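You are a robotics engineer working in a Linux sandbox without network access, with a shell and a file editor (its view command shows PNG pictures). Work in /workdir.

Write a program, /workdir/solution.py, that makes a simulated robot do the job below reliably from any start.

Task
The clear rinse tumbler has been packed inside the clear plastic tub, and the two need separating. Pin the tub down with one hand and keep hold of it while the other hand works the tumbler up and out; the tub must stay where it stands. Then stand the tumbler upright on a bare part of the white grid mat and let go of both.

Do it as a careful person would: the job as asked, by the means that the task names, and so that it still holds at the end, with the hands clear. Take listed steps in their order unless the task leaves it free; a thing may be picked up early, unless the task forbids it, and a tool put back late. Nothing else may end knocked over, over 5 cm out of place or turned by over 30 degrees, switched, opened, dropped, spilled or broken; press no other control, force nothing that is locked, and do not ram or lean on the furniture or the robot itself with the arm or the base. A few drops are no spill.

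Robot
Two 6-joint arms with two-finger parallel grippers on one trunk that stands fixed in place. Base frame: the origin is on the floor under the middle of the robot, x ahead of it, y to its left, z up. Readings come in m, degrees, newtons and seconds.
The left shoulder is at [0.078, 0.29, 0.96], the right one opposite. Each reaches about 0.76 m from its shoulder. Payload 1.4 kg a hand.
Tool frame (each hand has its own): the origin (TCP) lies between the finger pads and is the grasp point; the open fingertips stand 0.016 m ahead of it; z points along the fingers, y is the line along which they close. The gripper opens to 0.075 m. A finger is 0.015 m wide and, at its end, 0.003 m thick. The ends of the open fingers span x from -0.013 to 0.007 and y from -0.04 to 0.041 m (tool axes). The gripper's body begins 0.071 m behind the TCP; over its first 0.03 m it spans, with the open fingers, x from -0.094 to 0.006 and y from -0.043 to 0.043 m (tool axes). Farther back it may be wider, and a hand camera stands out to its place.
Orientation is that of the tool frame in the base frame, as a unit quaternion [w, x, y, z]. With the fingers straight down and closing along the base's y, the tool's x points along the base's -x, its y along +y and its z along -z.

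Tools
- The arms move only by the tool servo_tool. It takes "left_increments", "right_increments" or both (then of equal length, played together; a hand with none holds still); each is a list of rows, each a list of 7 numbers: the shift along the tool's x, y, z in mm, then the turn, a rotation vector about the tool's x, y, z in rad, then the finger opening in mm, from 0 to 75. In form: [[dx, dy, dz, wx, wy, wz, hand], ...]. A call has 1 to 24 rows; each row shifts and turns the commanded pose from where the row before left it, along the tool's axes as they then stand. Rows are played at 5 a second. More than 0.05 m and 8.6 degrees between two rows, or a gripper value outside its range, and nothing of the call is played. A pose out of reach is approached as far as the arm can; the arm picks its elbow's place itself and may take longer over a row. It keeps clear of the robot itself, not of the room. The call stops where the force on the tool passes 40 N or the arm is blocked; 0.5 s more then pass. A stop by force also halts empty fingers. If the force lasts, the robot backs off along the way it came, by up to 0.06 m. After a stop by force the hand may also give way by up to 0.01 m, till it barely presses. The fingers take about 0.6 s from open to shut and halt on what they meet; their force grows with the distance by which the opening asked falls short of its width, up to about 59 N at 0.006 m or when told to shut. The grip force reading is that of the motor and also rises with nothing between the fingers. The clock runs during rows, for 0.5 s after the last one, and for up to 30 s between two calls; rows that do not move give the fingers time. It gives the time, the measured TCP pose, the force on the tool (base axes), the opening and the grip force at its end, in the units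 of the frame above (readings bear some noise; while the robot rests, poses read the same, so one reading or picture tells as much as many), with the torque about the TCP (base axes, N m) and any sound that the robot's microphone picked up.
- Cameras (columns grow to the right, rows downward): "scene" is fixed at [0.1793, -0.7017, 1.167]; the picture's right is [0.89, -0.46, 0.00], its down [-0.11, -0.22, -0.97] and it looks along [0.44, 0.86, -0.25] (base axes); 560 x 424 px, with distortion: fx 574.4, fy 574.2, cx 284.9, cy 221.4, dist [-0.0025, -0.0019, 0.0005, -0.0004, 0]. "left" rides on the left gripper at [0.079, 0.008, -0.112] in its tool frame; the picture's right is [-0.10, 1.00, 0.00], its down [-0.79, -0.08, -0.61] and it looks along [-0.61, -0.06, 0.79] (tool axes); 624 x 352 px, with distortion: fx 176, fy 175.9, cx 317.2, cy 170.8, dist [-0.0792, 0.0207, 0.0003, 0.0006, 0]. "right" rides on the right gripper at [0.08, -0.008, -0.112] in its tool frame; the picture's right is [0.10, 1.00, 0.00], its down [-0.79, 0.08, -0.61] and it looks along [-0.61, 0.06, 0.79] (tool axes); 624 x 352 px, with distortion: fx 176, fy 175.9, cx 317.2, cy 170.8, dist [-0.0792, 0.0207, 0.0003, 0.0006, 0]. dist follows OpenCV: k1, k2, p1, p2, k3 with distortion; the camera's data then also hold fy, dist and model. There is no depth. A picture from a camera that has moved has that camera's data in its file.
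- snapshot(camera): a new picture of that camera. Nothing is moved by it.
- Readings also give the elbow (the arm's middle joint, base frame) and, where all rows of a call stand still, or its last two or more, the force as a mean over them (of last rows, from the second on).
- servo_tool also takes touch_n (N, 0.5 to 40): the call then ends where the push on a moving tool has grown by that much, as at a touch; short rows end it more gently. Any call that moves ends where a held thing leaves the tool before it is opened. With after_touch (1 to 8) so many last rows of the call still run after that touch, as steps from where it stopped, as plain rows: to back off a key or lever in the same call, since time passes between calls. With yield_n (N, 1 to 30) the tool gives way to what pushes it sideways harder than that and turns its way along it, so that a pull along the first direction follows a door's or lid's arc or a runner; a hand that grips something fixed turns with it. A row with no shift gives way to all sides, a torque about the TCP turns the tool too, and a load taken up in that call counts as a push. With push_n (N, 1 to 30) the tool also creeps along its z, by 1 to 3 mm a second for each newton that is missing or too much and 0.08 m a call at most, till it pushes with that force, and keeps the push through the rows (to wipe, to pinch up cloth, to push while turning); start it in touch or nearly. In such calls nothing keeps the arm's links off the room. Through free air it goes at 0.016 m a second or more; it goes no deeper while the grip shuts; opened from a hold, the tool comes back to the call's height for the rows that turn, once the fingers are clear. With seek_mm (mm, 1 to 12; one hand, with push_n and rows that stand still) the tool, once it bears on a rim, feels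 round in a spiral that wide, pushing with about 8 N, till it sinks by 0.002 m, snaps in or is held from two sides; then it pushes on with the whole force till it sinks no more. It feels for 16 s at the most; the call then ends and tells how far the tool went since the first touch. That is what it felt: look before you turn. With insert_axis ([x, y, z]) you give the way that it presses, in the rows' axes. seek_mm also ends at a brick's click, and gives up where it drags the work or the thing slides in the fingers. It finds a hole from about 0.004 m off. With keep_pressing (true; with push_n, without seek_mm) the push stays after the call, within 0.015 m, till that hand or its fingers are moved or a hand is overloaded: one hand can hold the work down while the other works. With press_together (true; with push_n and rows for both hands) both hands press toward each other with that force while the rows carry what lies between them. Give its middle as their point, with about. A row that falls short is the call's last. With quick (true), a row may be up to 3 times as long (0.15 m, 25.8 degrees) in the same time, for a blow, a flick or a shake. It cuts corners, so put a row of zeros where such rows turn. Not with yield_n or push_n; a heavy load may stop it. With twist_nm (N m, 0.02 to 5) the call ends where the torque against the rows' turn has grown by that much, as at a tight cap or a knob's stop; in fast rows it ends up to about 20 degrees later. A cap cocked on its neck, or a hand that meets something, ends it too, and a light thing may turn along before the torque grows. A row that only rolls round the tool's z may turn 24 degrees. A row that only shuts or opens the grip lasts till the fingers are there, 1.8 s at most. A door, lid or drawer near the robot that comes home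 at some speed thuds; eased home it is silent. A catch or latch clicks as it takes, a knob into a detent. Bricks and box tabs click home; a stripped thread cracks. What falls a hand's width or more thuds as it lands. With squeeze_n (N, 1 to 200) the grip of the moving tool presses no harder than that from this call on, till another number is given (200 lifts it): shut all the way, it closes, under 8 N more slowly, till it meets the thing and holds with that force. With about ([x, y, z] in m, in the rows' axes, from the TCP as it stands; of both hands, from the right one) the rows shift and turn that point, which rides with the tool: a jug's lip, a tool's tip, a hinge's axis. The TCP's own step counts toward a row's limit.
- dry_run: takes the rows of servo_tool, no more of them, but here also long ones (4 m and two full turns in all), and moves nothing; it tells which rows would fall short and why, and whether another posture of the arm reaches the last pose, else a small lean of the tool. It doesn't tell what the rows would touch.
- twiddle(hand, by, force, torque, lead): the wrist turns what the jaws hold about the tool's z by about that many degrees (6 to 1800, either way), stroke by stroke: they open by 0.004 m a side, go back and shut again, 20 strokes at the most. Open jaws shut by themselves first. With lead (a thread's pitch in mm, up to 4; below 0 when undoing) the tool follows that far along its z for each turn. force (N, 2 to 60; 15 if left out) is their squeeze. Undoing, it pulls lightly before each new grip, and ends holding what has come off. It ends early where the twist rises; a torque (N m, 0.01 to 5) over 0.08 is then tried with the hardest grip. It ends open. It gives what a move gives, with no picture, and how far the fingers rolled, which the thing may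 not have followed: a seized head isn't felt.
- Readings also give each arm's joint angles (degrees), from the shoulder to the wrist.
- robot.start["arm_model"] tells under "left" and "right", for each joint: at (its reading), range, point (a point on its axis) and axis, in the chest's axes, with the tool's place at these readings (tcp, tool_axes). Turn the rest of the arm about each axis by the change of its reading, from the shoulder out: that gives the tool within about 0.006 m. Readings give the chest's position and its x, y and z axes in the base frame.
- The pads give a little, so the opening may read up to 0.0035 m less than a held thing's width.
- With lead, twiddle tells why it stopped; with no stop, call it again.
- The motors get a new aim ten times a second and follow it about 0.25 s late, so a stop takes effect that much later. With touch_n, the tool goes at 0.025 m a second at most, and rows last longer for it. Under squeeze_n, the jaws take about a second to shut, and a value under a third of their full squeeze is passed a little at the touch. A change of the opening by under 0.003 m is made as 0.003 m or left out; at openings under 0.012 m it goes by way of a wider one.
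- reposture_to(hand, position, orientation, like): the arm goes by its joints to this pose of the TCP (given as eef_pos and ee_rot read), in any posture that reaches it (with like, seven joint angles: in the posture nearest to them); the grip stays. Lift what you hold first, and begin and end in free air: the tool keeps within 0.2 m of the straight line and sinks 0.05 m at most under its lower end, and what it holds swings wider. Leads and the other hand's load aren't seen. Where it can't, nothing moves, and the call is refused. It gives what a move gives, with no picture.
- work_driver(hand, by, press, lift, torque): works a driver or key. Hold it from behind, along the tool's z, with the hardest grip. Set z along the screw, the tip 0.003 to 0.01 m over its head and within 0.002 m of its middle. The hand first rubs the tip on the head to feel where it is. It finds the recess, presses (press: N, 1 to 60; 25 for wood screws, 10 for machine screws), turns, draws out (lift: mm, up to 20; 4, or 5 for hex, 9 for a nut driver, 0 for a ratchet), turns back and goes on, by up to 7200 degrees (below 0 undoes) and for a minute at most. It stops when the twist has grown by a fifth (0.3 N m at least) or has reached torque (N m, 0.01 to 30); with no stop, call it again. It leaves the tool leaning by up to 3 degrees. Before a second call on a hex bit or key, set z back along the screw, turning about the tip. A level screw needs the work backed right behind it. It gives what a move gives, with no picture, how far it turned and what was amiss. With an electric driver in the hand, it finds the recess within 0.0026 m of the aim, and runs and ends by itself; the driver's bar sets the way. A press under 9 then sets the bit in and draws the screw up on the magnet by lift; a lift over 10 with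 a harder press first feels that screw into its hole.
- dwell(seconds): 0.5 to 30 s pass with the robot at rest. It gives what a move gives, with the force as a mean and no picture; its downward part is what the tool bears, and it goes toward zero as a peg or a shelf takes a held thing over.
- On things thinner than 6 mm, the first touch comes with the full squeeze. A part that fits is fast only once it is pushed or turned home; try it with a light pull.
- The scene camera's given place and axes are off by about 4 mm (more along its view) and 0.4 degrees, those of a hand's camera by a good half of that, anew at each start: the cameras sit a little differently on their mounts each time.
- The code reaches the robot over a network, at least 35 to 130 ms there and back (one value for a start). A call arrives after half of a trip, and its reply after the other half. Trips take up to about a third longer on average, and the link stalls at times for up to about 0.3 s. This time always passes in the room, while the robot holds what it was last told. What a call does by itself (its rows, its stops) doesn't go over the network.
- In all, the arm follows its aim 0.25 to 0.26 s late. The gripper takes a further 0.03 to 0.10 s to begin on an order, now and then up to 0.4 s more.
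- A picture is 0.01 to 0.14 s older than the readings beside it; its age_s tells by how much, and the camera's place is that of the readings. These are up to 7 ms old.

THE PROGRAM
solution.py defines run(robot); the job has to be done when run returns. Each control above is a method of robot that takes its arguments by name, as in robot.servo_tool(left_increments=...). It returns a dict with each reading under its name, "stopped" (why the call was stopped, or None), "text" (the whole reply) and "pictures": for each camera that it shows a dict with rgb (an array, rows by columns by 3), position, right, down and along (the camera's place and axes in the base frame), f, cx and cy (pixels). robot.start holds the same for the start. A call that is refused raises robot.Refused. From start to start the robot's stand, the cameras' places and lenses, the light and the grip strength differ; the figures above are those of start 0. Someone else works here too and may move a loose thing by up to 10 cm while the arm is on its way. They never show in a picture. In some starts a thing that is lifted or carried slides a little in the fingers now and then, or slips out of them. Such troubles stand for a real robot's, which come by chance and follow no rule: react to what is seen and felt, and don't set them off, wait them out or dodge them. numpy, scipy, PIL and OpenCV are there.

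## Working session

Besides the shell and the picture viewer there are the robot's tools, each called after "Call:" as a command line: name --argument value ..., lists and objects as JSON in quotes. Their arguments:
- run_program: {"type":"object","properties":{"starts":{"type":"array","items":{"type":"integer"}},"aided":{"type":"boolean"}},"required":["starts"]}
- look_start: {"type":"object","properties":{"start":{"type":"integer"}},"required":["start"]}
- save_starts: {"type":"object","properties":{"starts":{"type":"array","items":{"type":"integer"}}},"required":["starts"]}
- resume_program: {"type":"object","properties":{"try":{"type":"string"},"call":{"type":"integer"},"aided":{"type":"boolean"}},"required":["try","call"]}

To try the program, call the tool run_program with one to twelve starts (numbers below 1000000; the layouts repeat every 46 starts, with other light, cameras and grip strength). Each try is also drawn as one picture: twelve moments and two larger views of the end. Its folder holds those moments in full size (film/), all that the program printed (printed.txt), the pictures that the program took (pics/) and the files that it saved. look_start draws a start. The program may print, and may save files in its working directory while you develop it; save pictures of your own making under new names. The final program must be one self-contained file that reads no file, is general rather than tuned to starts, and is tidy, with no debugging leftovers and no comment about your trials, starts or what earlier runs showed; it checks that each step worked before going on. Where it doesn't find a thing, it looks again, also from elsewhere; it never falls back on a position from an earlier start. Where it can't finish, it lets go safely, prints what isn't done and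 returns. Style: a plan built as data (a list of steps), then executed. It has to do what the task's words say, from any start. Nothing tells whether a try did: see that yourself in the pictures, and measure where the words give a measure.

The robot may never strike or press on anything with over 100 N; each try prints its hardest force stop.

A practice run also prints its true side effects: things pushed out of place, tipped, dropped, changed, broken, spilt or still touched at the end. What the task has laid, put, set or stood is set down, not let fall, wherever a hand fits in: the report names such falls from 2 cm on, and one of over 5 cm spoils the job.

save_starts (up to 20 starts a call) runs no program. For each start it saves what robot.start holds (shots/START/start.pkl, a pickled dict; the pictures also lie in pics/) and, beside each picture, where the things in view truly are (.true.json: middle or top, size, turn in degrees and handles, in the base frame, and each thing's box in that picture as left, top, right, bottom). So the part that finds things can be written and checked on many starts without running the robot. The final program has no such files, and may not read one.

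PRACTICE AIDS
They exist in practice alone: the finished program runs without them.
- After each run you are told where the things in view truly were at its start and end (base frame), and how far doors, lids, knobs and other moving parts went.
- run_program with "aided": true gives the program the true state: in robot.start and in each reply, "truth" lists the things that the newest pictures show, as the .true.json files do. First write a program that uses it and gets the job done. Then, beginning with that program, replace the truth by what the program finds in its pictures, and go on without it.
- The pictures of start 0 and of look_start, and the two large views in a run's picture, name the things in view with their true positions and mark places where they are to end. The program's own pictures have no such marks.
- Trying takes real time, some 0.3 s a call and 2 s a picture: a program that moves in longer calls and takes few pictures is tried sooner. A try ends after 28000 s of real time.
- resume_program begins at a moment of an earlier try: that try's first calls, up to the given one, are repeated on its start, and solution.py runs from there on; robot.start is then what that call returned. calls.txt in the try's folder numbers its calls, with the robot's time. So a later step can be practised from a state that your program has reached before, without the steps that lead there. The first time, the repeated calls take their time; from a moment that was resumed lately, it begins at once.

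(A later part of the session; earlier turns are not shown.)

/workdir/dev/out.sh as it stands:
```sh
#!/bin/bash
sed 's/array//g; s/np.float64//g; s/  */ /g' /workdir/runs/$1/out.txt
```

```bash
cd /workdir; cat dev/p3_job.py
```

```text
# ---------------------------------------------------------------------------------- the job

class Job:
    """What is known so far, and the steps of the plan."""

    def __init__(self, robot):
        self.hands = Body(robot).hands
        self.picker, self.holder = self.hands
        self.tumbler = self.tub = self.place = None
        self.grip = None            # the picker's pose, from the foot of the upright tumbler
        self.carry_z = None         # height of that foot which clears the tub
        self.freed = False          # the tumbler has been out of the tub
        self.lifted = False         # it hangs in the picker's fingers
        self.placed = False         # it has been seen to stand on the mat

    # Seeing and feeling

    def in_tub(self, tumbler):
        return np.linalg.norm(flat(tumbler.foot - self.tub.foot)) < 0.06

    def sight(self, view, near, reach):
        """Take the tumbler from a view, and the tub round it unless that is held. True if seen."""
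        rim = flat(near) + (TABLE_Z + TUB_FLOOR + TUMBLER_HEIGHT) * UP
        for tumbler in find_tumblers(view, rim, reach):
            known = self.holder.holds_wall or (self.freed and not self.in_tub(tumbler))
            tub = self.tub if known else find_tub_round(view, tumbler)
            say('   sight', tumbler.rim, np.degrees(tumbler.axis[:2]).round(1), round(tumbler.score, 2), tub.foot, tub.length_axis[:2].round(3), round(tub.score, 2))  #DEV
            if known or tub.score > FAIR_SCORE and tub.score + tumbler.score > 2 * SURE_SCORE:
                self.tumbler, self.tub = tumbler, tub
                return True
        return False

    def sight_again(self):
        view = self.picker.look()
        return any(self.sight(view, self.tumbler.rim, reach) for reach in (0.04, 0.18))

    def sag(self):
        """How far the tumbler has slid down: the nearer to their tips it is, the more the fingers shut."""
        if not self.picker.holds_wall:
            raise Trouble("the tumbler has left the fingers")
        return np.interp(self.picker.width, SAG_WIDTHS, SAGS)

    def held(self):
        foot = self.picker.pose.position - self.grip.position - self.sag() * UP
        return Tumbler.standing_at(foot)

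    # Poses

    def tub_grip(self):
        rim = self.tub.foot + TUB_END_WALL * self.tub.length_axis + TUB_HEIGHT * UP

        def poses_at(tilt):
            return [wall_grip(rim + rise * UP, self.tub.length_axis, TUB_TAPER, tilt) for rise in (0, HIGH)]

        return poses_at(self.holder.best_tilt(HOLDING_TILTS, poses_at))[0]

    def tumbler_grip(self, tumbler, tilt):
        """On the side away from the holder; the tool follows a lean, but not far toward that hand."""
        rim, axis, _ = tumbler
        toward_holder = self.tub.length_axis
        wall = rim - (RIM_RADIUS - 0.001) * turn_between(UP, axis) @ toward_holder
        up = unit(axis - max(axis @ toward_holder - 0.1, 0) * toward_holder)
        return wall_grip(wall, -turn_between(UP, up) @ toward_holder, TUMBLER_TAPER, tilt, up)

    def beside_place(self):
        """From here the carried tumbler does not hide its place from the picker's camera."""
        return self.place + 0.08 * self.tub.length_axis + [-0.06, 0, 0]

    def picker_tilt(self):
        stations = [self.tumbler, Tumbler.standing_at(self.beside_place()), Tumbler.standing_at(self.place)]
        return self.picker.best_tilt(PICKING_TILTS, lambda tilt: [
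            self.tumbler_grip(tumbler, tilt).shifted(rise * UP) for tumbler in stations for rise in (0, HIGH)])

    def holding_at(self, point, z):
        """The picker's pose that holds the tumbler over a point, with its foot at height z."""
        return self.grip.shifted(flat(point) + (z + self.sag()) * UP)

    # Parts of steps

    def hover_over_tumbler(self):
        """Bring the picker high over its grip, following the tumbler if that has been moved."""
        for _ in range(4):
            if not self.holder.holds_wall:
                self.holder.move(self.tub_grip().shifted(0.1 * self.tub.length_axis + HIGH * UP))
            aimed = self.tumbler
            self.picker.move(self.tumbler_grip(aimed, self.picker_tilt()).shifted(HIGH * UP))
            if not self.sight_again():
                break
            if np.linalg.norm(self.tumbler.rim - aimed.rim) < 0.025:
                return
        raise Trouble("the tumbler is no longer to be seen")

    def close_in(self, hand, grip, rise):
        """Hold a hand over its grip and look, till two views agree. The free tub goes with the tumbler."""
        for _ in range(4):
            hand.move(grip().shifted(rise * UP))
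            found = find_tumblers(hand.look(), self.tumbler.rim, 0.03)
            if not found:
                break
            shift, self.tumbler = found[0].rim - self.tumbler.rim, found[0]
            say('   close', found[0].rim, np.degrees(found[0].axis[:2]).round(1), round(found[0].score, 2), (shift * 1000).round(1))  #DEV
            if not self.holder.holds_wall:
                self.tub = self.tub._replace(foot=self.tub.foot + shift)
            if np.linalg.norm(shift) < 0.005:
                return
        raise Trouble("the tumbler is no longer where it was seen")

    def press_tub(self, force):
        self.holder.exert(self.holder.wrench(-force * UP, self.tub.foot))

    def bearing(self, force):
        return self.picker.wrench(force * UP, self.held().rim)

    def work_loose(self):
        """The tumbler is wedged in and gives slowly, so the pull grows only while it hardly rises."""
        hand = self.picker
        begin, pinned_at = hand.pose, self.holder.pose.position
        pull, risen = TUMBLER_WEIGHT + 1, 0.0
        for _ in range(50):
            hand.move(begin.shifted((risen + 0.002) * UP), SLOW, self.bearing(pull), learn=False, rest=10)
            if not self.holder.holds_wall or np.linalg.norm(self.holder.pose.position - pinned_at) > 0.012:
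                raise Trouble("the tub does not stay down")
            if self.sag() > 0.02:
                raise Trouble("the fingers have slid up to the tumbler's rim")
            gain = hand.pose.position[2] - begin.position[2] - risen
            risen += gain
            say('    pull', round(pull, 1), round(risen * 1000, 1), self.holder.read('force'), ((self.holder.pose.position - pinned_at) * 1000).round(1))  #DEV
            if risen - self.sag() > 0.022:
                return
            if gain < 0.0005 and pull < MOST_PULL:
                pull += 1
                if pull + 2 > PIN_FORCE:
                    self.press_tub(pull + 2)
        raise Trouble("the tumbler does not come loose")

    def lift_clear(self):
        """Raise the tumbler till it hangs higher than the tub's rim."""
        for _ in range(4):
            foot = self.held().foot
            if foot[2] > self.carry_z - 0.006:
                return
            self.picker.move(self.holding_at(foot, self.carry_z), SLOW, self.bearing(TUMBLER_WEIGHT))
        raise Trouble("the tumbler does not hang clear of the tub")

    def touch_down(self, point, z):
        """Lower the tumbler till what lies at about height z takes its weight."""
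        hand = self.picker
        hand.move(self.holding_at(point, z + 0.015), SLOW, rest=3)
        goal, hanging = self.holding_at(point, z), hand.read("force")[2]
        for depth in np.arange(0.003, 0.08, 0.005):
            hand.move(goal.shifted(-depth * UP), SLOW / 2, learn=False, rest=3)
            self.tumbler = self.held()
            held_up_by = hand.pose.position[2] - goal.position[2] + depth
            say('    down', round(depth * 1000), round(hand.read("force")[2] - hanging, 1), round(held_up_by * 1000, 1), _truth()[:26])  #DEV
            if hand.read("force")[2] - hanging > TOUCH_FORCE and held_up_by > 0.005:
                hand.exert(np.zeros(6))
                self.lifted = False
                return
        raise Trouble("nothing was felt under the tumbler")

    # Steps

    def find_tumbler(self):
        if self.tumbler and self.sight_again():
            return
        for x, y, z in LOOKOUTS:
            for hand in (self.picker, self.holder):
                if hand.holds_wall:
                    continue
                if self.sight(hand.look_down_from([x, hand.sign * y, z]), [x + 0.05, 0], 0.28):
                    return
        raise Trouble("no standing tumbler is to be seen")

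    def find_place(self):
        if self.place is not None:
            return
        self.picker, self.holder = self.hands[::1 if self.tub.length_axis[1] < 0 else -1]
        hand = self.picker
        for x, y, z in LOOKOUTS:
            view = hand.look_down_from([x, hand.sign * y, z])
            mat = Mat(view, np.array([x + 0.15, hand.sign * y, TABLE_Z + MAT_THICKNESS]), 0.25)
            place = next(mat.places(self.tumbler.rim, LEAST_ROOM / 2), None)
            for _ in range(3):
                say('   place', place)  #DEV
                if place is None:
                    break
                mat = Mat(hand.look_down_from(place + [-0.065, 0, 0.15]), place, 0.15)
                seen_from, place = place, next(mat.places(self.tumbler.rim, LEAST_ROOM), None)
                if place is not None and np.linalg.norm(flat(place - seen_from)) < 0.04 and on_table(place):
                    self.place = place
                    say('   chosen', place, round(mat.room_at(place), 4))  #DEV
                    return
        raise Trouble("no bare part of the mat is to be seen")

    def reach_tumbler(self):
        hand = self.picker
        self.hover_over_tumbler()
        tilt = self.picker_tilt()
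        say('   tilt', np.degrees(tilt).round())  #DEV
        self.close_in(hand, lambda: self.tumbler_grip(self.tumbler, tilt), LOW)
        hand.straddle(self.tumbler_grip(self.tumbler, tilt))
        self.grip = self.tumbler_grip(Tumbler.standing_at(np.zeros(3)), tilt)
        self.carry_z = self.tumbler.lowest + LIFT

    def pin_tub(self):
        hand = self.holder
        if not self.in_tub(self.tumbler):
            return
        if not hand.holds_wall:
            self.close_in(hand, self.tub_grip, HIGH)
            hand.settle(self.tub_grip().shifted(LOW * UP))
            hand.straddle(self.tub_grip())
            hand.pinch(TUB_SQUEEZE)
        self.press_tub(PIN_FORCE)
        if not hand.holds_wall:
            raise Trouble("the tub has left the fingers")

    def take_tumbler(self):
        self.picker.pinch(TUMBLER_SQUEEZE)
        _gap(self)  #DEV

    def draw_out(self):
        hand = self.picker
        begin = hand.pose
        if self.in_tub(self.tumbler):
            self.work_loose()
        self.lifted = True
        hand.move(begin.shifted(0.05 * UP), SLOW, self.bearing(TUMBLER_WEIGHT))
        self.lift_clear()
        self.freed = True

    def carry(self):
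        hand = self.picker
        for _ in range(3):
            self.lift_clear()
            _inject(self, 'over tub')  #DEV
            hand.move(self.holding_at(self.beside_place(), self.carry_z), CARRY)
            _inject(self, 'beside')  #DEV
            self.tumbler = self.held()
            mat = Mat(hand.look(), self.place, 0.15)
            say('   room', round(mat.room_at(self.place), 4), round(mat.z, 4), next(mat.places(self.place, 0.01), None))  #DEV
            if mat.room_at(self.place) > LEAST_ROOM:
                hand.move(self.holding_at(self.place, self.carry_z), CARRY)
                _inject(self, 'over place')  #DEV
                self.tumbler = self.held()
                return
            self.place = next(mat.places(self.place, LEAST_ROOM / 2), self.place)
        raise Trouble("the place on the mat is no longer bare")

    def set_down(self):
        self.picker.move(self.holding_at(self.place, self.place[2] + 0.035), CARRY)
        mat = Mat(self.picker.look(), self.place, 0.1)
        say('   mat z', round(mat.z, 4), round(self.place[2], 4))  #DEV
        self.touch_down(self.place, mat.z if abs(mat.z - self.place[2]) < 0.012 else self.place[2])

    def release_tumbler(self):
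        self.picker.let_go()
        self.find_tumbler()
        offset = self.tumbler.rim - TUMBLER_HEIGHT * UP - self.place
        say('   stands', (offset * 1000).round(1), np.degrees(self.tumbler.lean).round(1))  #DEV
        if self.tumbler.lean > np.radians(10) or np.linalg.norm(offset) > 0.02:
            raise Trouble("the tumbler does not stand upright at its place")
        self.placed = True

    def release_tub(self):
        self.holder.let_go()

    def check_tub(self):
        hand = self.holder
        for rise in (HIGH, HIGH + 0.03, HIGH + 0.06):
            hand.move(self.tub_grip().shifted(rise * UP))
            tub = fit_tub(hand.look(), self.tub.foot, self.tub.length_axis, 0.008)
            say('   tub', ((tub.foot - self.tub.foot) * 1000).round(1), round(tub.score, 2))  #DEV
            if tub.score > FAIR_SCORE:
                return
        raise Trouble("the tub is not to be seen there")

    # Setbacks

    def recover(self, step):
        """Bring the hands into a known state after a step has failed; gives the step to go on with."""
        if self.placed:
            return step
        if self.lifted and self.picker.holds_wall:
            return Job.carry
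        self.lifted = False
        with suppress(Trouble):
            self.picker.let_go()
        if not self.holder.holds_wall:
            with suppress(Trouble):
                self.holder.let_go()
        return Job.find_tumbler

    def give_up(self):
        if self.lifted and self.picker.holds_wall:
            with suppress(Trouble):
                self.lift_clear()
                self.picker.move(self.holding_at(self.place, self.carry_z), CARRY)
            with suppress(Trouble):
                self.touch_down(self.held().foot, self.place[2])
        for hand in (self.picker, self.holder):
            with suppress(Trouble):
                hand.let_go()


PLAN = [
    ("find the tumbler", Job.find_tumbler),
    ("find a bare part of the mat", Job.find_place),
    ("reach for the tumbler", Job.reach_tumbler),
    ("pin the tub", Job.pin_tub),
    ("take hold of the tumbler", Job.take_tumbler),
    ("draw the tumbler out", Job.draw_out),
    ("carry it to the mat", Job.carry),
    ("set it down", Job.set_down),
    ("let go of the tumbler", Job.release_tumbler),
    ("let go of the tub", Job.release_tub),
    ("make sure that the tub is where it stood", Job.check_tub),
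]


def run(robot):
    job = Job(robot)
    names, steps = zip(*PLAN)
    index = setbacks = 0
    while index < len(PLAN):
        say('STEP', names[index])  #DEV
        try:
            steps[index](job)
            index += 1
        except Trouble as trouble:
            say('TROUBLE', names[index], trouble)  #DEV
            print(f"Could not {names[index]}: {trouble}.")
            setbacks += 1
            if setbacks > MOST_SETBACKS:
                job.give_up()
                print("Not done:", ", ".join(names[index:]) + ".")
                return
            index = steps.index(job.recover(steps[index]))
    print("The tumbler stands on the mat and the tub is where it stood.")
```

```bash
cd /workdir; cat dev/p2_motion.py dev/p4_dev.py
```

```text
# ---------------------------------------------------------------------------------- the arms

class Trouble(Exception):
    """A step did not work; the message tells what was seen or felt."""


class Pose(namedtuple("Pose", "position rotation")):
    def shifted(self, shift):
        return Pose(self.position + shift, self.rotation)


def wall_grip(rim, outward, taper, tilt, up=UP):
    """The tool's pose for pinching a wall below a point of its rim, with the fingers tilted forward."""
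    sign = np.sign(outward[1])
    normal = sign * (outward * np.cos(taper) - up * np.sin(taper))
    down = -up * np.cos(taper) - outward * np.sin(taper)
    forward = sign * np.cross(outward, up)
    along = down * np.cos(tilt) + forward * np.sin(tilt)
    # A finger is a wedge, so the middle of where it crosses the rim lies ahead of the grasp point.
    ahead = 0.0105 - 0.011 * tilt
    return Pose(rim + GRIP_DEPTH * down - ahead * forward, np.column_stack([np.cross(normal, along), normal, along]))


class Arm:
    """The kinematics of one arm."""

    def __init__(self, start, side):
        model = start["arm_model"][side]
        chest, origin = np.array(start["chest axes"]).T, np.array(start["chest position"])
        self.joints = [index for index, axis in enumerate(model["axis"]) if np.any(axis)]
        self.home = np.radians(model["at"])[self.joints]
        self.limits = np.radians(model["range"])[self.joints]
        self.limits[ELBOW, 0] = LEAST_ELBOW_BEND
        self.points = np.array(model["point"])[self.joints] @ chest.T + origin
        self.axes = unit(np.array(model["axis"])[self.joints] @ chest.T)
        self.tool = Pose(chest @ model["tcp"] + origin,
                         Rotation.from_matrix(chest @ np.array(model["tool_axes"]).T).as_matrix())

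    def forward(self, angles):
        """The tool's pose and Jacobian."""
        rotation, shift, axes, points = np.eye(3), np.zeros(3), [], []
        for axis, point, angle in zip(self.axes, self.points, angles - self.home):
            axes.append(rotation @ axis)
            points.append(rotation @ point + shift)
            rotation = rotation @ turn(axis * angle)
            shift = points[-1] - rotation @ point
        pose = Pose(rotation @ self.tool.position + shift, rotation @ self.tool.rotation)
        return pose, np.vstack([np.cross(axes, pose.position - np.array(points)).T, np.transpose(axes)])

    def solve(self, goal, angles):
        """The joint angles of a pose, or None where the arm does not reach it."""
        for _ in range(40):
            pose, jacobian = self.forward(angles)
            error = np.r_[goal.position - pose.position, turn_of(goal.rotation @ pose.rotation.T)]
            if np.linalg.norm(error) < 2e-5:
                return angles
            change = np.linalg.solve(jacobian.T @ jacobian + 1e-5 * np.eye(6), jacobian.T @ error)
            angles = angles + change * min(1, 0.3 / np.abs(change).max())
        return None

    def margin(self, goal):
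        """How far the joints stay from their limits at a pose."""
        angles = self.solve(goal, self.home)
        if angles is None:
            return -np.inf
        return np.minimum(angles - self.limits[:, 0], self.limits[:, 1] - angles).min()


class Hand:
    """One hand with its camera. Its poses are meant as that camera sees them, once levelled.

    The joints are soft, so each command leads the wanted angles by the joints' friction, by what
    the load will bend them, and by a bias that is learnt from where the earlier moves ended.
    """

    def __init__(self, body, side):
        self.body, self.side = body, side
        self.sign = 1 if side == "left" else -1
        self.arm = Arm(body.readings, side)
        self.skew = np.eye(3)
        self.opening = OPENING
        self.start_afresh()

    def read(self, name):
        return np.array(self.body.readings[f"{self.side}_{name}"], float)

    @property
    def read_pose(self):
        return Pose(self.read("eef_pos"), Rotation.from_quat(np.roll(self.read("ee_rot"), -1)).as_matrix())

    @property
    def pose(self):
        return Pose(self.read_pose.position, self.skew @ self.read_pose.rotation)

    @property
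    def angles(self):
        told = np.radians(self.read("joint angles"))[self.arm.joints]
        solved = self.arm.solve(self.read_pose, told)
        return told if solved is None else solved

    @property
    def width(self):
        return float(self.read("grip_width"))

    @property
    def holds_wall(self):
        return self.opening == 0 and WALL_WIDTHS[0] < self.width < WALL_WIDTHS[1]

    def start_afresh(self):
        """At the start and after a stop, the commanded pose is where the tool stands."""
        self.command = self.arm.forward(self.angles)[0]
        self.drag, self.bias, self.load = np.zeros((3, 6))

    def play(self, rows, **options):
        reply = self.body.servo(**{f"{self.side}_increments": rows}, **options)
        for key, why in reply.items():
            if "out of reach" in key:
                self.start_afresh()
                raise Trouble(f"the {self.side} hand fell short in {why}")

    def move(self, goal, step=FAST, load=None, learn=True, rest=1):
        """Go straight to a pose. load: the force and torque that the hand is to exert there."""
        begin, angles = self.read_pose, self.angles
        shift = goal.position - begin.position
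        swing = turn_of(self.skew.T @ goal.rotation @ begin.rotation.T)
        load = self.load if load is None else load
        count = int(np.clip(np.ceil(max(np.linalg.norm(shift) / step, np.linalg.norm(swing) / (4 * step),
                                        np.linalg.norm(load - self.load) / 2)), 1, 24 - rest))
        rows, command, drag = [], self.command, self.drag
        for part in np.arange(1, count + 1) / count:
            part = part if count < 4 else (part + (1 - np.cos(np.pi * part)) / 2) / 2
            solved = self.arm.solve(Pose(begin.position + part * shift, turn(part * swing) @ begin.rotation), angles)
            if solved is None:
                raise Trouble(f"the {self.side} hand cannot reach {goal.position.round(3)}")
            drag = np.clip(drag + 4 * (solved - angles), -JOINT_FRICTION, JOINT_FRICTION)
            angles = solved
            bend = self.arm.forward(angles)[1].T @ (self.load + part * (load - self.load)) / JOINT_STIFFNESS
            aim = self.arm.forward(angles + drag + bend + self.bias)[0]
            rows.append([*(1000 * command.rotation.T @ (aim.position - command.position)).tolist(),
                         *turn_of(command.rotation.T @ aim.rotation).tolist(), 1000 * self.opening])
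            command = aim
        self.play(rows + [[0] * 6 + [1000 * self.opening]] * rest)
        self.command, self.drag, self.load = command, drag, load
        note(self, 'move', goal, angles)  #DEV
        if learn:
            self.bias = self.bias + angles - self.angles

    def is_at(self, goal):
        return (np.linalg.norm(goal.position - self.pose.position) < 0.003
                and np.linalg.norm(turn_of(goal.rotation @ self.pose.rotation.T)) < 0.02)

    def settle(self, goal, step=FAST):
        """Go to a pose in free air, and correct till the readings agree with it."""
        for _ in range(3):
            self.move(goal, step)
            if self.is_at(goal):
                break

    def best_tilt(self, tilts, poses_at):
        """The first of the tool's tilts with which the arm reaches some poses at ease."""
        def ease(tilt):
            margins = [self.arm.margin(Pose(position, self.skew.T @ rotation))
                       for position, rotation in poses_at(tilt)]
            return min(JOINT_MARGIN, *margins)

        return max(tilts, key=ease)

    def look_down_from(self, position):
        def poses_at(tilt):
            return [Pose(np.array(position, float), turn([0, np.pi - tilt, 0]))]

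        self.move(*poses_at(self.best_tilt(LOOKING_TILTS, poses_at)))
        return self.look()

    def straddle(self, grip):
        """Lower the open fingers on either side of a wall."""
        for rise in (0.012, 0):
            self.move(grip.shifted(rise * UP), SLOW, learn=False)
            if self.pose.position[2] - grip.position[2] > rise + 0.008:
                raise Trouble(f"the {self.side} hand met something above the wall")
        if not self.is_at(grip):
            self.settle(grip, SLOW)

    def pinch(self, force):
        self.opening = 0
        self.play([[0] * 7] * 2, squeeze_n=force)
        note(self, 'pinch')  #DEV
        if not self.holds_wall:
            raise Trouble(f"the {self.side} fingers closed to {self.width:.4f} m, which is no wall")

    def wrench(self, force, point):
        """A force through a point, as force and torque at the tool."""
        return np.r_[force, np.cross(point - self.pose.position, force)]

    def exert(self, load):
        """Stay where the tool stands and push with a load."""
        self.move(self.pose, load=load, learn=False)

    def let_go(self):
        """Stop pushing, open the fingers and draw back till they are above all that stands here."""
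        if self.load.any():
            self.exert(np.zeros(6))
        self.opening = OPENING
        self.play([[0] * 6 + [1000 * OPENING]] * 4)
        note(self, 'open')  #DEV
        if self.width < WALL_WIDTHS[1]:
            raise Trouble(f"the {self.side} fingers did not open")
        if self.pose.position[2] < TABLE_Z + TUMBLER_HEIGHT + 0.05:
            self.move(self.pose.shifted(0.04 * UP), SLOW)
            self.move(self.pose.shifted(-0.07 * self.pose.rotation[:, 2]))

    def look(self):
        view = View(self.body.robot.snapshot(camera=self.side)["pictures"][self.side])
        self.skew = Edges(view).camera_skew(self.body.room, self.skew)
        view.swing(self.skew, self.pose.position)
        say('   look', self.side, 'skew', np.degrees(turn_of(self.skew)).round(1))  #DEV
        return view


class Body:
    """The robot with its two hands and its latest readings."""

    def __init__(self, robot):
        self.robot, self.readings = robot, dict(robot.start)
        self.room = Edges(View(robot.start["pictures"]["scene"])).room_axes()
        self.hands = [Hand(self, side) for side in ("left", "right")]

    def servo(self, **arguments):
        try:
            reply = self.robot.servo_tool(**arguments)
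        except self.robot.Refused as refusal:
            raise Trouble(f"a move was refused: {refusal}") from refusal
        self.readings.update(reply)
        if reply["stopped"]:
            for hand in self.hands:
                hand.start_afresh()
            raise Trouble(reply["stopped"])
        return reply


import pickle as _pickle, traceback as _tb, time as _time
np.set_printoptions(precision=4, suppress=True, linewidth=220)
_LOG = []; _OUT = []; _ST = {}
def say(*a):
    if not _OUT: _OUT.append(open("out.txt", "w"))
    print(*a, file=_OUT[0], flush=True)
def _truth():
    t = {x['name']: x for x in _ST.get('truth', [])}
    return ' '.join(f"{k[:3]}{t[k]['centre']} y{t[k].get('yaw')} t{t[k].get('tilt')}" for k in ('brush glass', 'box for scraps') if k in t)
def note(hand, tag, goal=None, angles=None):
    r = hand.body.readings; s = hand.side; p = hand.pose
    e = '' if goal is None else f"e{((p.position - goal.position) * 1000).round(1)} {np.degrees(turn_of(p.rotation @ goal.rotation.T)).round(1)}"
    say(f"  #{_ST['n']} {r['time']:.1f} {s[0]} {tag} {p.position} {e} F{r[s + '_force']} w{r[s + '_grip_width']} g{r[s + '_grasp_force']}", r.get('sound', ''), _truth())
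    _LOG.append(('note', dict(side=s, tag=tag, angles=hand.angles, want=angles, drag=hand.drag, bias=hand.bias, load=hand.load, command=hand.command._asdict(), skew=hand.skew, step=_ST.get('step'))))
def _gap(job):
    import re
    h = job.picker; d = (1000 * h.command.rotation.T @ (0.003 * job.tub.length_axis)).tolist()
    t = h.body.robot._r.dry_run(**{h.side + '_increments': [d + [0, 0, 0, 0]] * 24})['text']
    m = [int(x) for x in re.findall(r'row (\d+): ', t)]
    say('   gap', 3 * min(m) if m else 99)
_INJ = []
def _inject(job, where):
    if _INJ and _INJ[0][0] == where:
        _INJ.pop(0)[1](job)
class _Spy:
    def __init__(s, robot):
        s._r = robot; s.start = robot.start; s.Refused = robot.Refused; _LOG.append(('start', robot.start)); _ST['n'] = 0
    def __getattr__(s, name):
        def call(**kw):
            r = getattr(s._r, name)(**kw); _ST['n'] += 1
            _LOG.append((f"{_ST.get('step')}:{name}", r))
            if r.get('truth'): _ST['truth'] = r['truth']
            odd = {k: v for k, v in r.items() if not k.startswith(('left_', 'right_', 'chest', 'left joints', 'right joints')) and k not in ('time', 'text', 'truth', 'pictures') and v}
            if odd: say('      ODD', odd)
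            return r
        return call
_say = say
def say(*a):
    if a and isinstance(a[0], str) and a[0] == 'STEP': _ST['step'] = a[1]
    _say(*a)
_run = run
def run(robot):
    try:
        _run(_Spy(robot))
    except Exception:
        say(_tb.format_exc()); raise
    finally:
        say('cpu', _time.process_time())
        _pickle.dump(_LOG, open('log.pkl', 'wb'))
```

```bash
cd /workdir; cat dev/p1_vision.py
```

```text
"""Take the clear tumbler out of the clear tub and stand it on a bare part of the grid mat.

One hand pinches the tub's free end wall and presses it onto the table. The other pinches the
tumbler's wall, draws it out and sets it down. Each hand steers by its own camera, which is first
levelled on the straight edges of the room, because the wrist is not quite where it reads.
Lengths are in metres and angles in radians.
"""
from collections import namedtuple
from contextlib import suppress

import cv2
import numpy as np
from scipy import ndimage
from scipy.optimize import least_squares
from scipy.spatial.transform import Rotation

UP = np.array([0.0, 0.0, 1.0])
TABLE_Z = 0.76

RIM_RADIUS = 0.0385
TUMBLER_HEIGHT = 0.092
FOOT_RADIUS = 0.035
FLOOR_RING_RADIUS = 0.0337      # the line where the tumbler's floor meets its wall
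FLOOR_RING_DEPTH = 0.0824       # below the rim
TUMBLER_TAPER = np.radians(3)
TUMBLER_WEIGHT = 3.0

TUB_HEIGHT = 0.061
TUB_FLOOR = 0.005
TUB_HALF_LENGTH, TUB_HALF_WIDTH = 0.081, 0.045
TUB_END_WALL = 0.076            # from the tub's middle to the middle of an end wall, at the top
TUB_TAPER = np.radians(5)

SURE_SCORE, FAIR_SCORE = 0.55, 0.4      # how much of an outline has to show

GRID_PITCH = 0.0127
MAT_THICKNESS = 0.002
LEAST_ROOM = FOOT_RADIUS + 0.008

JOINT_FRICTION = np.radians([0.1, 0.6, 0.4, 0.35, 0.25, 0.2])
JOINT_STIFFNESS = np.array([80.0, 80, 80, 40, 10, 10])
JOINT_MARGIN = np.radians(16)
ELBOW, LEAST_ELBOW_BEND = 2, np.radians(38)     # a straighter arm is not where it reads

# Forward tilts of the tool, the best first. Unlike tilts keep the two wrists apart.
LOOKING_TILTS = np.radians([25, 30, 35, 40, 45, 20, 15])
PICKING_TILTS = np.radians([32, 36, 40, 44, 26, 20])
HOLDING_TILTS = np.radians([7, 10, 13, 16, 20, 25, 30])
LOOKOUTS = [(0.39, 0.14, 0.97), (0.33, 0.18, 1.0), (0.47, 0.18, 0.97)]

OPENING = 0.026
GRIP_DEPTH = 0.013              # of the grasp point below a rim
WALL_WIDTHS = (0.001, 0.012)    # what the fingers read when they hold a wall
SAG_WIDTHS = (0.0028, 0.0045, 0.005)        # what they read as the tumbler slides to their tips,
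SAGS = (0.04, 0.012, 0.0)                   # and how much lower its foot hangs then
TUB_SQUEEZE, TUMBLER_SQUEEZE = 45, 50
PIN_FORCE, MOST_PULL, TOUCH_FORCE = 12, 20, 4.5
HIGH, LOW = 0.10, 0.048         # heights over a grip from which a hand looks
LIFT = TUB_HEIGHT - TUB_FLOOR + 0.021
FAST, CARRY, SLOW = 0.022, 0.014, 0.007     # way in one row
MOST_SETBACKS = 6


# ---------------------------------------------------------------------------------- geometry

def turn(vector):
    """Rotation matrix of a rotation vector."""
    return cv2.Rodrigues(np.asarray(vector, float))[0]


def turn_of(matrix):
    return Rotation.from_matrix(matrix).as_rotvec()


def unit(vectors):
    vectors = np.asarray(vectors, float)
    return vectors / np.maximum(np.linalg.norm(vectors, axis=-1, keepdims=True), 1e-12)


def turn_between(a, b):
    """The least rotation that takes the unit vector a to b."""
    return turn(unit(np.cross(a, b)) * np.arccos(np.clip(a @ b, -1, 1)))


def flat(vector):
    return np.array([vector[0], vector[1], 0.0])


def on_table(point):
    return abs(point[2] - TABLE_Z) < 0.025


def circle(centre, radius, count, axis=UP):
    angle = np.arange(count) * 2 * np.pi / count
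    points = np.stack([np.cos(angle), np.sin(angle), np.zeros(count)], 1)
    return np.asarray(centre)[..., None, :] + radius * points @ turn_between(UP, axis).T


def rounded_box(half_length, half_width, corner, height, count):
    angle = np.linspace(0, np.pi / 2, 12)
    arc = np.stack([half_length - corner + corner * np.cos(angle),
                    half_width - corner + corner * np.sin(angle)], 1)
    loop = np.vstack([arc, arc[::-1] * [-1, 1], -arc, arc[::-1] * [1, -1], arc[:1]])
    along = np.r_[0, np.cumsum(np.linalg.norm(np.diff(loop, axis=0), axis=1))]
    at = np.linspace(0, along[-1], count, endpoint=False)
    return np.stack([np.interp(at, along, loop[:, 0]), np.interp(at, along, loop[:, 1]),
                     np.full(count, height)], 1)


def loop_normals(loop):
    """Unit normals of closed 2-D loops; outward if a loop runs anticlockwise."""
    tangent = np.roll(loop, -1, -2) - np.roll(loop, 1, -2)
    return unit(np.stack([tangent[..., 1], -tangent[..., 0]], -1))


# ---------------------------------------------------------------------------------- pictures

def sample(image, pixels):
    return ndimage.map_coordinates(image, [pixels[..., 1], pixels[..., 0]], order=1, mode="nearest")


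def smooth(image, sigma):
    return cv2.GaussianBlur(image.astype(np.float32), (0, 0), sigma)


def smooth_over(image, mask, sigma):
    return smooth(image * mask, sigma) / np.maximum(smooth(mask, sigma), 1e-3)


class View:
    """A picture and the camera that took it."""

    def __init__(self, picture):
        self.rgb = np.ascontiguousarray(picture["rgb"])
        self.grey = cv2.cvtColor(self.rgb, cv2.COLOR_RGB2GRAY).astype(np.float32)
        self.tone = np.log(self.grey + 12)
        self.position = np.array(picture["position"], float)
        axes = np.column_stack([picture["right"], picture["down"], picture["along"]])
        self.axes = Rotation.from_matrix(axes).as_matrix()
        self.focal = np.array([picture["f"], picture.get("fy", picture["f"])], float)
        self.middle = np.array([picture["cx"], picture["cy"]], float)
        self.lens = np.array(picture.get("dist", np.zeros(5)), float)
        soft = smooth(self.grey, 1.0)
        black = (soft < 0.42 * np.percentile(soft, 75)).astype(np.uint8)
        black = cv2.morphologyEx(black, cv2.MORPH_OPEN, np.ones((5, 5), np.uint8))
        self.unhidden = 1 - cv2.dilate(black, np.ones((5, 5), np.uint8)).astype(np.float32)

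    def distortion(self, x, y):
        k1, k2, p1, p2, k3 = self.lens
        r2 = np.minimum(x * x + y * y, 9)
        return (1 + r2 * (k1 + r2 * (k2 + r2 * k3)),
                2 * p1 * x * y + p2 * (r2 + 2 * x * x), p1 * (r2 + 2 * y * y) + 2 * p2 * x * y)

    def project(self, points):
        local = (np.asarray(points, float) - self.position) @ self.axes
        depth = np.maximum(local[..., 2], 1e-3)
        x, y = local[..., 0] / depth, local[..., 1] / depth
        scale, dx, dy = self.distortion(x, y)
        return np.stack([x * scale + dx, y * scale + dy], -1) * self.focal + self.middle

    def rays(self, pixels):
        seen = (np.asarray(pixels, float) - self.middle) / self.focal
        x, y = seen[..., 0], seen[..., 1]
        for _ in range(12):
            scale, dx, dy = self.distortion(x, y)
            x, y = (seen[..., 0] - dx) / scale, (seen[..., 1] - dy) / scale
        return unit(np.stack([x, y, np.ones_like(x)], -1)) @ self.axes.T

    def inside(self, pixels):
        size = np.array(self.grey.shape[::-1])
        return ((pixels > 2) & (pixels < size - 3)).all(-1)

    def visible(self, pixels):
        """1 where the picture shows the room, 0 outside it or on black things such as the hands."""
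        return self.inside(pixels) * sample(self.unhidden, pixels)

    def swing(self, rotation, pivot):
        self.axes = rotation @ self.axes
        self.position = pivot + rotation @ (self.position - pivot)

    def plan(self, z, centre, reach, step):
        """A square grid of points on a level plane, and where they lie in the picture."""
        offsets = np.arange(-reach, reach, step)
        x, y = np.meshgrid(centre[0] + offsets, centre[1] + offsets, indexing="ij")
        points = np.stack([x, y, np.full_like(x, z)], -1)
        return points, self.project(points)


class Edges:
    """The straight edges in a view; most of them run along the room's three axes."""

    def __init__(self, view):
        large = cv2.resize(view.grey, None, fx=2, fy=2, interpolation=cv2.INTER_CUBIC)
        large = np.clip(large * 200 / np.percentile(large, 85), 0, 255).astype(np.uint8)
        found = cv2.createLineSegmentDetector(cv2.LSD_REFINE_STD, 0.8, 0.8, 1.0).detect(large)[0]
        ends = np.zeros((0, 2, 2)) if found is None else (found.reshape(-1, 2, 2) + 0.5) / 2 - 0.5
        length = np.linalg.norm(ends[:, 1] - ends[:, 0], axis=1)
        keep = (length > 8) & (view.visible(ends.mean(1)) > 0.99)
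        rays = view.rays(ends[keep])
        self.length = length[keep]
        self.normal = unit(np.cross(rays[:, 0], rays[:, 1]))
        self.sight = unit(rays.sum(1))

    def misfit(self, axes):
        """Angle between each edge and each of the axes (columns), as the camera sees them."""
        sine = np.sqrt(1 - np.minimum((self.sight @ axes) ** 2, 0.99))
        return self.normal @ axes / sine

    def support(self, axes, slack):
        misfit = np.abs(self.misfit(axes)).min(1) / np.hypot(0.7 / self.length, slack)
        return np.sum(np.sqrt(self.length) / (1 + misfit ** 2))

    def room_axes(self):
        choices = [turn(UP * yaw) for yaw in np.radians(np.arange(-45, 45, 0.25))]
        return max(choices, key=lambda axes: self.support(axes[:, :2], 0.01))

    def camera_skew(self, room, guess):
        """The rotation of the camera that lines the edges up with the room."""
        def refine(skew):
            rows = np.arange(len(self.length))
            for slack in np.repeat([0.05, 0.03, 0.015, 0.008, 0.004, 0.003, 0.003], 2):
                misfit = self.misfit(turn(-skew) @ room)
                pick = rows, np.abs(misfit).argmin(1)
                slope = np.stack([(self.misfit(turn(-skew - nudge) @ room) - misfit)[pick] / 1e-4
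                                  for nudge in 1e-4 * np.eye(3)], 1)
                sigma = np.hypot(0.35 / self.length, slack)
                weight = 1 / sigma ** 2 / (1 + (misfit[pick] / sigma / 2) ** 2) ** 2
                prior = 1 / 0.06 ** 2
                skew = skew - np.linalg.solve(slope.T * weight @ slope + prior * np.eye(3),
                                              slope.T * weight @ misfit[pick] + prior * (skew - start))
            return skew

        start = turn_of(guess)
        fits = [refine(start + nudge) for nudge in np.vstack([np.zeros(3), 0.07 * np.eye(3), -0.07 * np.eye(3)])]
        return turn(max(fits, key=lambda skew: self.support(turn(-skew) @ room, 0.007)))


# ---------------------------------------------------------------------------------- the tumbler

LEANING_AXES = [turn([lean, 0, 0]) @ UP for lean in np.radians([0, -8, 8, -16, 16])]


class Tumbler(namedtuple("Tumbler", "rim axis score")):
    """rim: middle of the opening; axis: from the foot to the opening."""

    @classmethod
    def standing_at(cls, foot):
        return cls(foot + TUMBLER_HEIGHT * UP, UP, 1.0)

    @property
    def foot(self):
        return self.rim - TUMBLER_HEIGHT * self.axis

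    @property
    def lowest(self):
        return self.foot[2] - FOOT_RADIUS * np.sin(self.lean)

    @property
    def lean(self):
        return np.arccos(np.clip(self.axis[2], -1, 1))


def darkness(tone, pixels, normals):
    """How much darker a line is than the darker of its two sides."""
    sides = np.minimum(sample(tone, pixels + 2.8 * normals), sample(tone, pixels - 2.8 * normals))
    return sides - sample(tone, pixels)


def ring_score(view, tone, ring):
    pixels = view.project(ring)
    return (np.clip(darkness(tone, pixels, loop_normals(pixels)) / 0.2, -0.2, 1) * view.inside(pixels)).mean()


def shows_opening(view, rim, axis):
    """Whether a rim spans ten pixels at its narrowest; seen edge-on, it would fit any dark line."""
    sight = view.position - rim
    return 2 * RIM_RADIUS * view.focal[0] * (sight @ axis) > 10 * (sight ** 2).sum(-1)


def trace_ring(view, tone, ring, reach):
    """The darkest line within reach pixels of a ring: its points, their normals and weights."""
    pixels = view.project(ring)
    normals = loop_normals(pixels)
    shifts = np.arange(-reach, reach + 0.01, 0.25)
    across = normals[:, None]
    probes = pixels[:, None] + shifts[:, None] * across
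    dark = darkness(tone, probes, across)
    valley = (sample(tone, probes + 2.5 * across) + sample(tone, probes - 2.5 * across)) / 2 - sample(tone, probes)
    best = (dark + valley).argmax(1)
    pick = np.arange(len(ring)), best
    found = (dark[pick] > 0.06) & (best > 0) & (best < len(shifts) - 1) & view.inside(pixels)
    return probes[pick], normals, np.clip(dark[pick] / 0.25, 0, 1) * found


def fit_tumbler(view, rim, axis=UP, may_lean=False, reach=4):
    """Pull a tumbler onto the dark lines of its rim and, if it may lean, of its floor."""
    tone = smooth(view.tone, 0.7)
    frame = turn_between(UP, axis)

    def axis_of(state):
        return frame @ turn([state[3], state[4], 0]) @ UP

    def rings(state, with_floor=may_lean):
        leaning = axis_of(state)
        shapes = [circle(state[:3], RIM_RADIUS, 96, leaning)]
        if with_floor:
            shapes.append(circle(state[:3] - FLOOR_RING_DEPTH * leaning, FLOOR_RING_RADIUS, 48, leaning))
        return shapes

    def misfit(state, traces):
        gaps = [((view.project(ring) - points) * normals).sum(1) * weight
                for ring, (points, normals, weight) in zip(rings(state), traces)]
        return np.concatenate(gaps + [state[3:] * (3 if may_lean else 1e3)])

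    state = np.r_[rim, 0, 0]
    for limit in (reach, 2.5, 1.5):
        traces = [trace_ring(view, tone, ring, limit) for ring in rings(state)]
        if np.count_nonzero(traces[0][2]) < 15:
            return Tumbler(rim, axis, 0.0)
        state = least_squares(misfit, state, args=(traces,), loss="cauchy", f_scale=0.4,
                              x_scale=[1e-3] * 3 + [1e-2] * 2, max_nfev=15).x
    if np.linalg.norm(state[:3] - rim) > 0.04 or not shows_opening(view, state[:3], axis_of(state)):
        return Tumbler(rim, axis, 0.0)
    tone = smooth(view.tone, 0.9)
    rim_line, floor_line = rings(state, True)
    score = ring_score(view, tone, rim_line) + 0.5 * max(ring_score(view, tone, floor_line), 0)
    return Tumbler(state[:3], axis_of(state), float(score))


def dark_lines(view):
    tone = smooth(view.tone, 0.9)
    closed = cv2.morphologyEx(tone, cv2.MORPH_CLOSE, cv2.getStructuringElement(cv2.MORPH_ELLIPSE, (7, 7)))
    return np.clip((closed - tone) / 0.2, 0, 1)


def rim_seeds(view, rim, reach):
    """Places and axes at which a ring as wide as the rim lies on dark lines, the best first."""
    lines = dark_lines(view)
    cell, border = np.array([0.005, 0.002, 0.002]), np.array([3, 20, 20])
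    points, layers = [], []
    for level in range(-8, 9):
        grid, pixels = view.plan(rim[2] + level * cell[0], rim, reach + border[1] * cell[1], cell[1])
        layer = sample(lines, pixels) * view.inside(pixels)
        layers.append(smooth(layer, 0.8) - 0.6 * smooth(layer, 4))
        points.append(grid)
    layers = np.array(layers)

    def window(volume, offset):
        return volume[tuple(slice(edge + shift, size - edge + shift)
                            for edge, shift, size in zip(border, offset, layers.shape))]

    centres, seeds = window(np.array(points), (0, 0, 0)), []
    for axis in LEANING_AXES:
        offsets = np.round(np.roll(circle(np.zeros(3), RIM_RADIUS, 48, axis), 1, 1) / cell).astype(int)
        match = sum(window(layers, offset) for offset in offsets)
        match[~shows_opening(view, centres, axis)] = -np.inf
        for _ in range(3):
            peak = np.unravel_index(match.argmax(), match.shape)
            seeds.append((match[peak], centres[peak], axis))
            match[:, np.linalg.norm(centres[peak[0]] - centres[peak], axis=-1) < 0.02] = -np.inf
    return [seed[1:] for seed in sorted(seeds, key=lambda seed: -seed[0])]


def find_tumblers(view, rim, reach):
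    """Standing or leaning tumblers whose rim is within reach of a place, the likeliest first."""
    fits = [fit_tumbler(view, centre, axis, may_lean=True) for centre, axis in rim_seeds(view, rim, reach)[:10]]
    kept = []
    for fit in sorted(fits, key=lambda fit: -fit.score):
        if fit.score > SURE_SCORE and all(np.linalg.norm(fit.rim - other.rim) > 0.02 for other in kept):
            kept.append(upright_unless_leaning(view, fit))
    return sorted(kept, key=lambda fit: -fit.score)[:3]


def upright_unless_leaning(view, fit):
    upright = fit_tumbler(view, fit.rim)
    return fit if fit.lean > np.radians(2.5) and fit.score > upright.score + 0.05 else upright


# ---------------------------------------------------------------------------------- the tub

Tub = namedtuple("Tub", "foot length_axis score")
TUB_RIM_LINE = rounded_box(TUB_HALF_LENGTH, TUB_HALF_WIDTH, 0.027, TUB_HEIGHT - 0.001, 110)
TUB_FOOT_LINE = rounded_box(0.070, 0.034, 0.020, 0.002, 90)


def tub_scores(view, tone, poses, z, half_step):
    """For poses (x, y, yaw): how much of the tub's outline is darker inside than outside."""
    total = count = 0
    cos, sin = np.cos(poses[:, 2:]), np.sin(poses[:, 2:])
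    for line in (TUB_RIM_LINE, TUB_FOOT_LINE):
        x = poses[:, :1] + cos * line[:, 0] - sin * line[:, 1]
        y = poses[:, 1:2] + sin * line[:, 0] + cos * line[:, 1]
        points = np.stack([x, y, np.full_like(x, z + line[0, 2])], -1)
        pixels = view.project(points)
        outward = -loop_normals(pixels)
        step = sample(tone, pixels + half_step * outward) - sample(tone, pixels - half_step * outward)
        weight = view.visible(pixels)
        if line is TUB_FOOT_LINE:
            weight *= (loop_normals(points[..., :2]) * (view.position - points)[..., :2]).sum(-1) > 0.02
        total = total + (np.tanh(step / 0.05) * weight).sum(1)
        count = count + weight.sum(1)
    return total / np.maximum(count, 100)


def fit_tub(view, foot, length_axis, reach=0.004):
    tone = smooth(view.tone, 0.8)
    pose = np.array([foot[0], foot[1], np.arctan2(length_axis[1], length_axis[0])])
    nudges = np.stack(np.meshgrid(*[np.linspace(-1, 1, 5)] * 3), -1).reshape(-1, 3) * [reach, reach, 0.05]
    for scale in (1, 0.5, 0.25, 0.12):
        poses = pose + scale * nudges
        scores = tub_scores(view, tone, poses, foot[2], 1.3)
        pose = poses[scores.argmax()]
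    return Tub(np.array([pose[0], pose[1], foot[2]]), turn(UP * pose[2])[:, 0], float(scores.max()))


def find_tub_round(view, tumbler):
    """The tub that the tumbler stands in; its length axis points to the end that has room."""
    z = tumbler.lowest - TUB_FLOOR
    yaw, offset = [grid.ravel() for grid in np.meshgrid(np.radians(np.arange(0, 360, 4)),
                                                        np.arange(0, 0.043, 0.003))]
    poses = np.stack([tumbler.foot[0] + offset * np.cos(yaw), tumbler.foot[1] + offset * np.sin(yaw), yaw], 1)
    scores = tub_scores(view, smooth(view.tone, 1.2), poses, z, 2.0)
    fits = [fit_tub(view, [x, y, z], turn(UP * yaw)[:, 0]) for x, y, yaw in poses[np.argsort(-scores)[:3]]]
    return max(fits, key=lambda tub: tub.score)


# ---------------------------------------------------------------------------------- the mat

class Mat:
    """The grid mat as one view shows it: its height and how much bare grid lies round each point."""

    STEP = 0.0015

    def __init__(self, view, centre, reach):
        self.rectify(view, centre[2], centre, reach)
        wave = self.grid_wave(0.2)
        z = view.position[2] - (view.position[2] - centre[2]) * GRID_PITCH * np.linalg.norm(wave)
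        self.rectify(view, z, centre, reach)
        wave = self.grid_wave(0.03)
        self.z = z

        strength = []
        for direction in (wave, np.array([-wave[1], wave[0]])):
            phase = 2 * np.pi * self.points[..., :2] @ direction
            parts = [smooth_over(self.lines * part, self.seen, 0.007 / self.STEP)
                     for part in (np.cos(phase), np.sin(phase))]
            strength.append(2 * np.hypot(*parts))
        strength = np.maximum(*strength) * self.seen
        typical = cv2.erode(strength, np.ones((20, 20), np.uint8)).max()
        grid = strength > max(0.55 * typical, 0.012)

        # With the lines wiped off, a clear thing on the grid shows as a sharp change of shade.
        shade = cv2.morphologyEx(smooth(self.tone, 0.8), cv2.MORPH_CLOSE, np.ones((7, 7), np.uint8))
        shade = smooth_over(shade, self.seen, 0.003 / self.STEP)
        plain = grid
        for _ in range(4):
            plain = grid & (np.abs(shade - smooth_over(shade, plain, 0.016 / self.STEP)) < 0.03)
        self.grid = grid  #DEV
        patches = ndimage.label(ndimage.binary_opening(~plain, np.ones((3, 5))))[0]
        self.bare = grid & ((patches == 0) | (np.bincount(patches.ravel())[patches] * self.STEP ** 2 < 1e-4))
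        self.room = ndimage.distance_transform_edt(np.pad(self.bare, 1))[1:-1, 1:-1] * self.STEP

    def rectify(self, view, z, centre, reach):
        self.points, pixels = view.plan(z, centre, reach, self.STEP)
        self.seen = (view.visible(pixels) > 0.99).astype(np.float32)
        self.tone = sample(view.tone, pixels)
        detail = self.tone - smooth_over(self.tone, self.seen, 0.004 / self.STEP)
        self.lines = np.clip(detail, -0.12, 0.12) * self.seen

    def grid_wave(self, tolerance):
        """Wave vector (1/m) of the strongest set of lines that are about a grid pitch apart."""
        size = 1024
        power = np.abs(np.fft.rfft2(self.lines, (size, size)))
        waves = np.stack(np.meshgrid(np.fft.fftfreq(size, self.STEP), np.fft.rfftfreq(size, self.STEP),
                                     indexing="ij"), -1)
        power *= np.abs(np.linalg.norm(waves, axis=-1) * GRID_PITCH - 1) < tolerance
        peak = waves.reshape(-1, 2)[power.argmax()]
        weight = np.maximum(power - 0.7 * power.max(), 0) * (np.linalg.norm(waves - peak, axis=-1) < 6)
        return np.tensordot(weight, waves, 2) / weight.sum() if weight.any() else np.array([0, 1 / GRID_PITCH])

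    def room_at(self, point):
        index = np.round((point[:2] - self.points[0, 0, :2]) / self.STEP).astype(int)
        return self.room[tuple(index)] if (index >= 0).all() and (index < self.room.shape).all() else 0.0

    def places(self, near, least_room):
        """Bare places, the best first: much room round them and, second to that, close to near."""
        distance = np.linalg.norm(self.points[..., :2] - near[:2], axis=-1)
        merit = smooth(np.minimum(self.room, 0.07), 0.012 / self.STEP) - 0.04 * distance
        merit[self.room < least_room] = -np.inf
        while np.isfinite(merit.max()):
            best = self.points[np.unravel_index(merit.argmax(), merit.shape)]
            yield best
            merit[np.linalg.norm(self.points - best, axis=-1) < 0.015] = -np.inf
```

```bash
cd /workdir; cat dev/e9.py; cat dev/summ.py; ls runs/031 runs/031/*| head -50; dev/out.sh 031/$(ls runs/031 | head -1) | cut -c1-200 | head -150
```

```text
def run(robot):
    import time
    job = Job(robot); h = job.picker
    h.look_down_from(LOOKOUTS[0]); R = turn([0, np.pi - np.radians(25), 0]); out = []
    def snap(tag):
        out.append((tag, h.body.robot.snapshot(camera='left')['pictures']['left']))
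    A, B = Pose(np.array([0.574, 0.166, 0.909]), R), Pose(np.array([0.52, 0.166, 0.909]), R)
    h.move(A)
    for k in range(6): snap(f'A seq{k}'); time.sleep(0.15)
    h.move(B, rest=4); snap('B rest4'); snap('B again')
    h.move(A, rest=8); snap('A rest8'); snap('A again')
    h.move(B); h.body.readings.update(h.body.robot.dwell(seconds=0.5)); snap('B dwell.5')
    h.move(A); h.body.readings.update(h.body.robot.dwell(seconds=0.5)); snap('A dwell.5')
    h.move(B); h.play([[0] * 6 + [26]]); snap('B zero row')
    h.move(A); time.sleep(1.5); snap('A sleep1.5')
    for tag, p in out:
        print(tag, p['age_s'], np.degrees(turn_of(Edges(View(p)).camera_skew(np.eye(3), np.eye(3)))).round(1))
import sys,glob,re,pickle,numpy as np
def sq(l): return re.sub(r'\s+',' ',l).replace('[ ','[').replace(' ]',']').strip()
for d in sorted(sum([glob.glob(f'/workdir/runs/{a}_*') for a in sys.argv[1:]],[])):
    T=[sq(l) for l in open(d+'/out.txt').read().splitlines()]
    g=lambda k:[l[len(k):].strip() for l in T if l.startswith(k)]
    P=[l.split()[:2] for l in g('pull')]
    tm=[l.split()[1] for l in T if l.startswith('#')]
    print=lambda *a:sys.stdout.write(' '.join(map(str,a)).replace("'",'')+'\n')
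    print('==',d.split('/')[-1],'t',tm[-1:],'tilt',g('tilt'),'gap',g('gap'),'pull',len(P),P[-2:],'chosen',[l.split()[-1] for l in g('chosen')],'room',[l.split()[0] for l in g('room')],'matz',g('mat z'))
    print('   close',[l.split('] ',2)[-1] for l in g('close')],'down',[' '.join(l.split()[:3]) for l in g('down')],'stands',g('stands'),'tub',g('tub'))
    for l in T:
        if 'sound' in l and 'ODD' in l or 'Error' in l or 'TROUBLE' in l: print('  ',l[:220])ls: cannot access 'runs/031': No such file or directory
ls: cannot access 'runs/031/*': No such file or directory
ls: cannot access 'runs/031': No such file or directory
sed: can't read /workdir/runs/031//out.txt: No such file or directory
```

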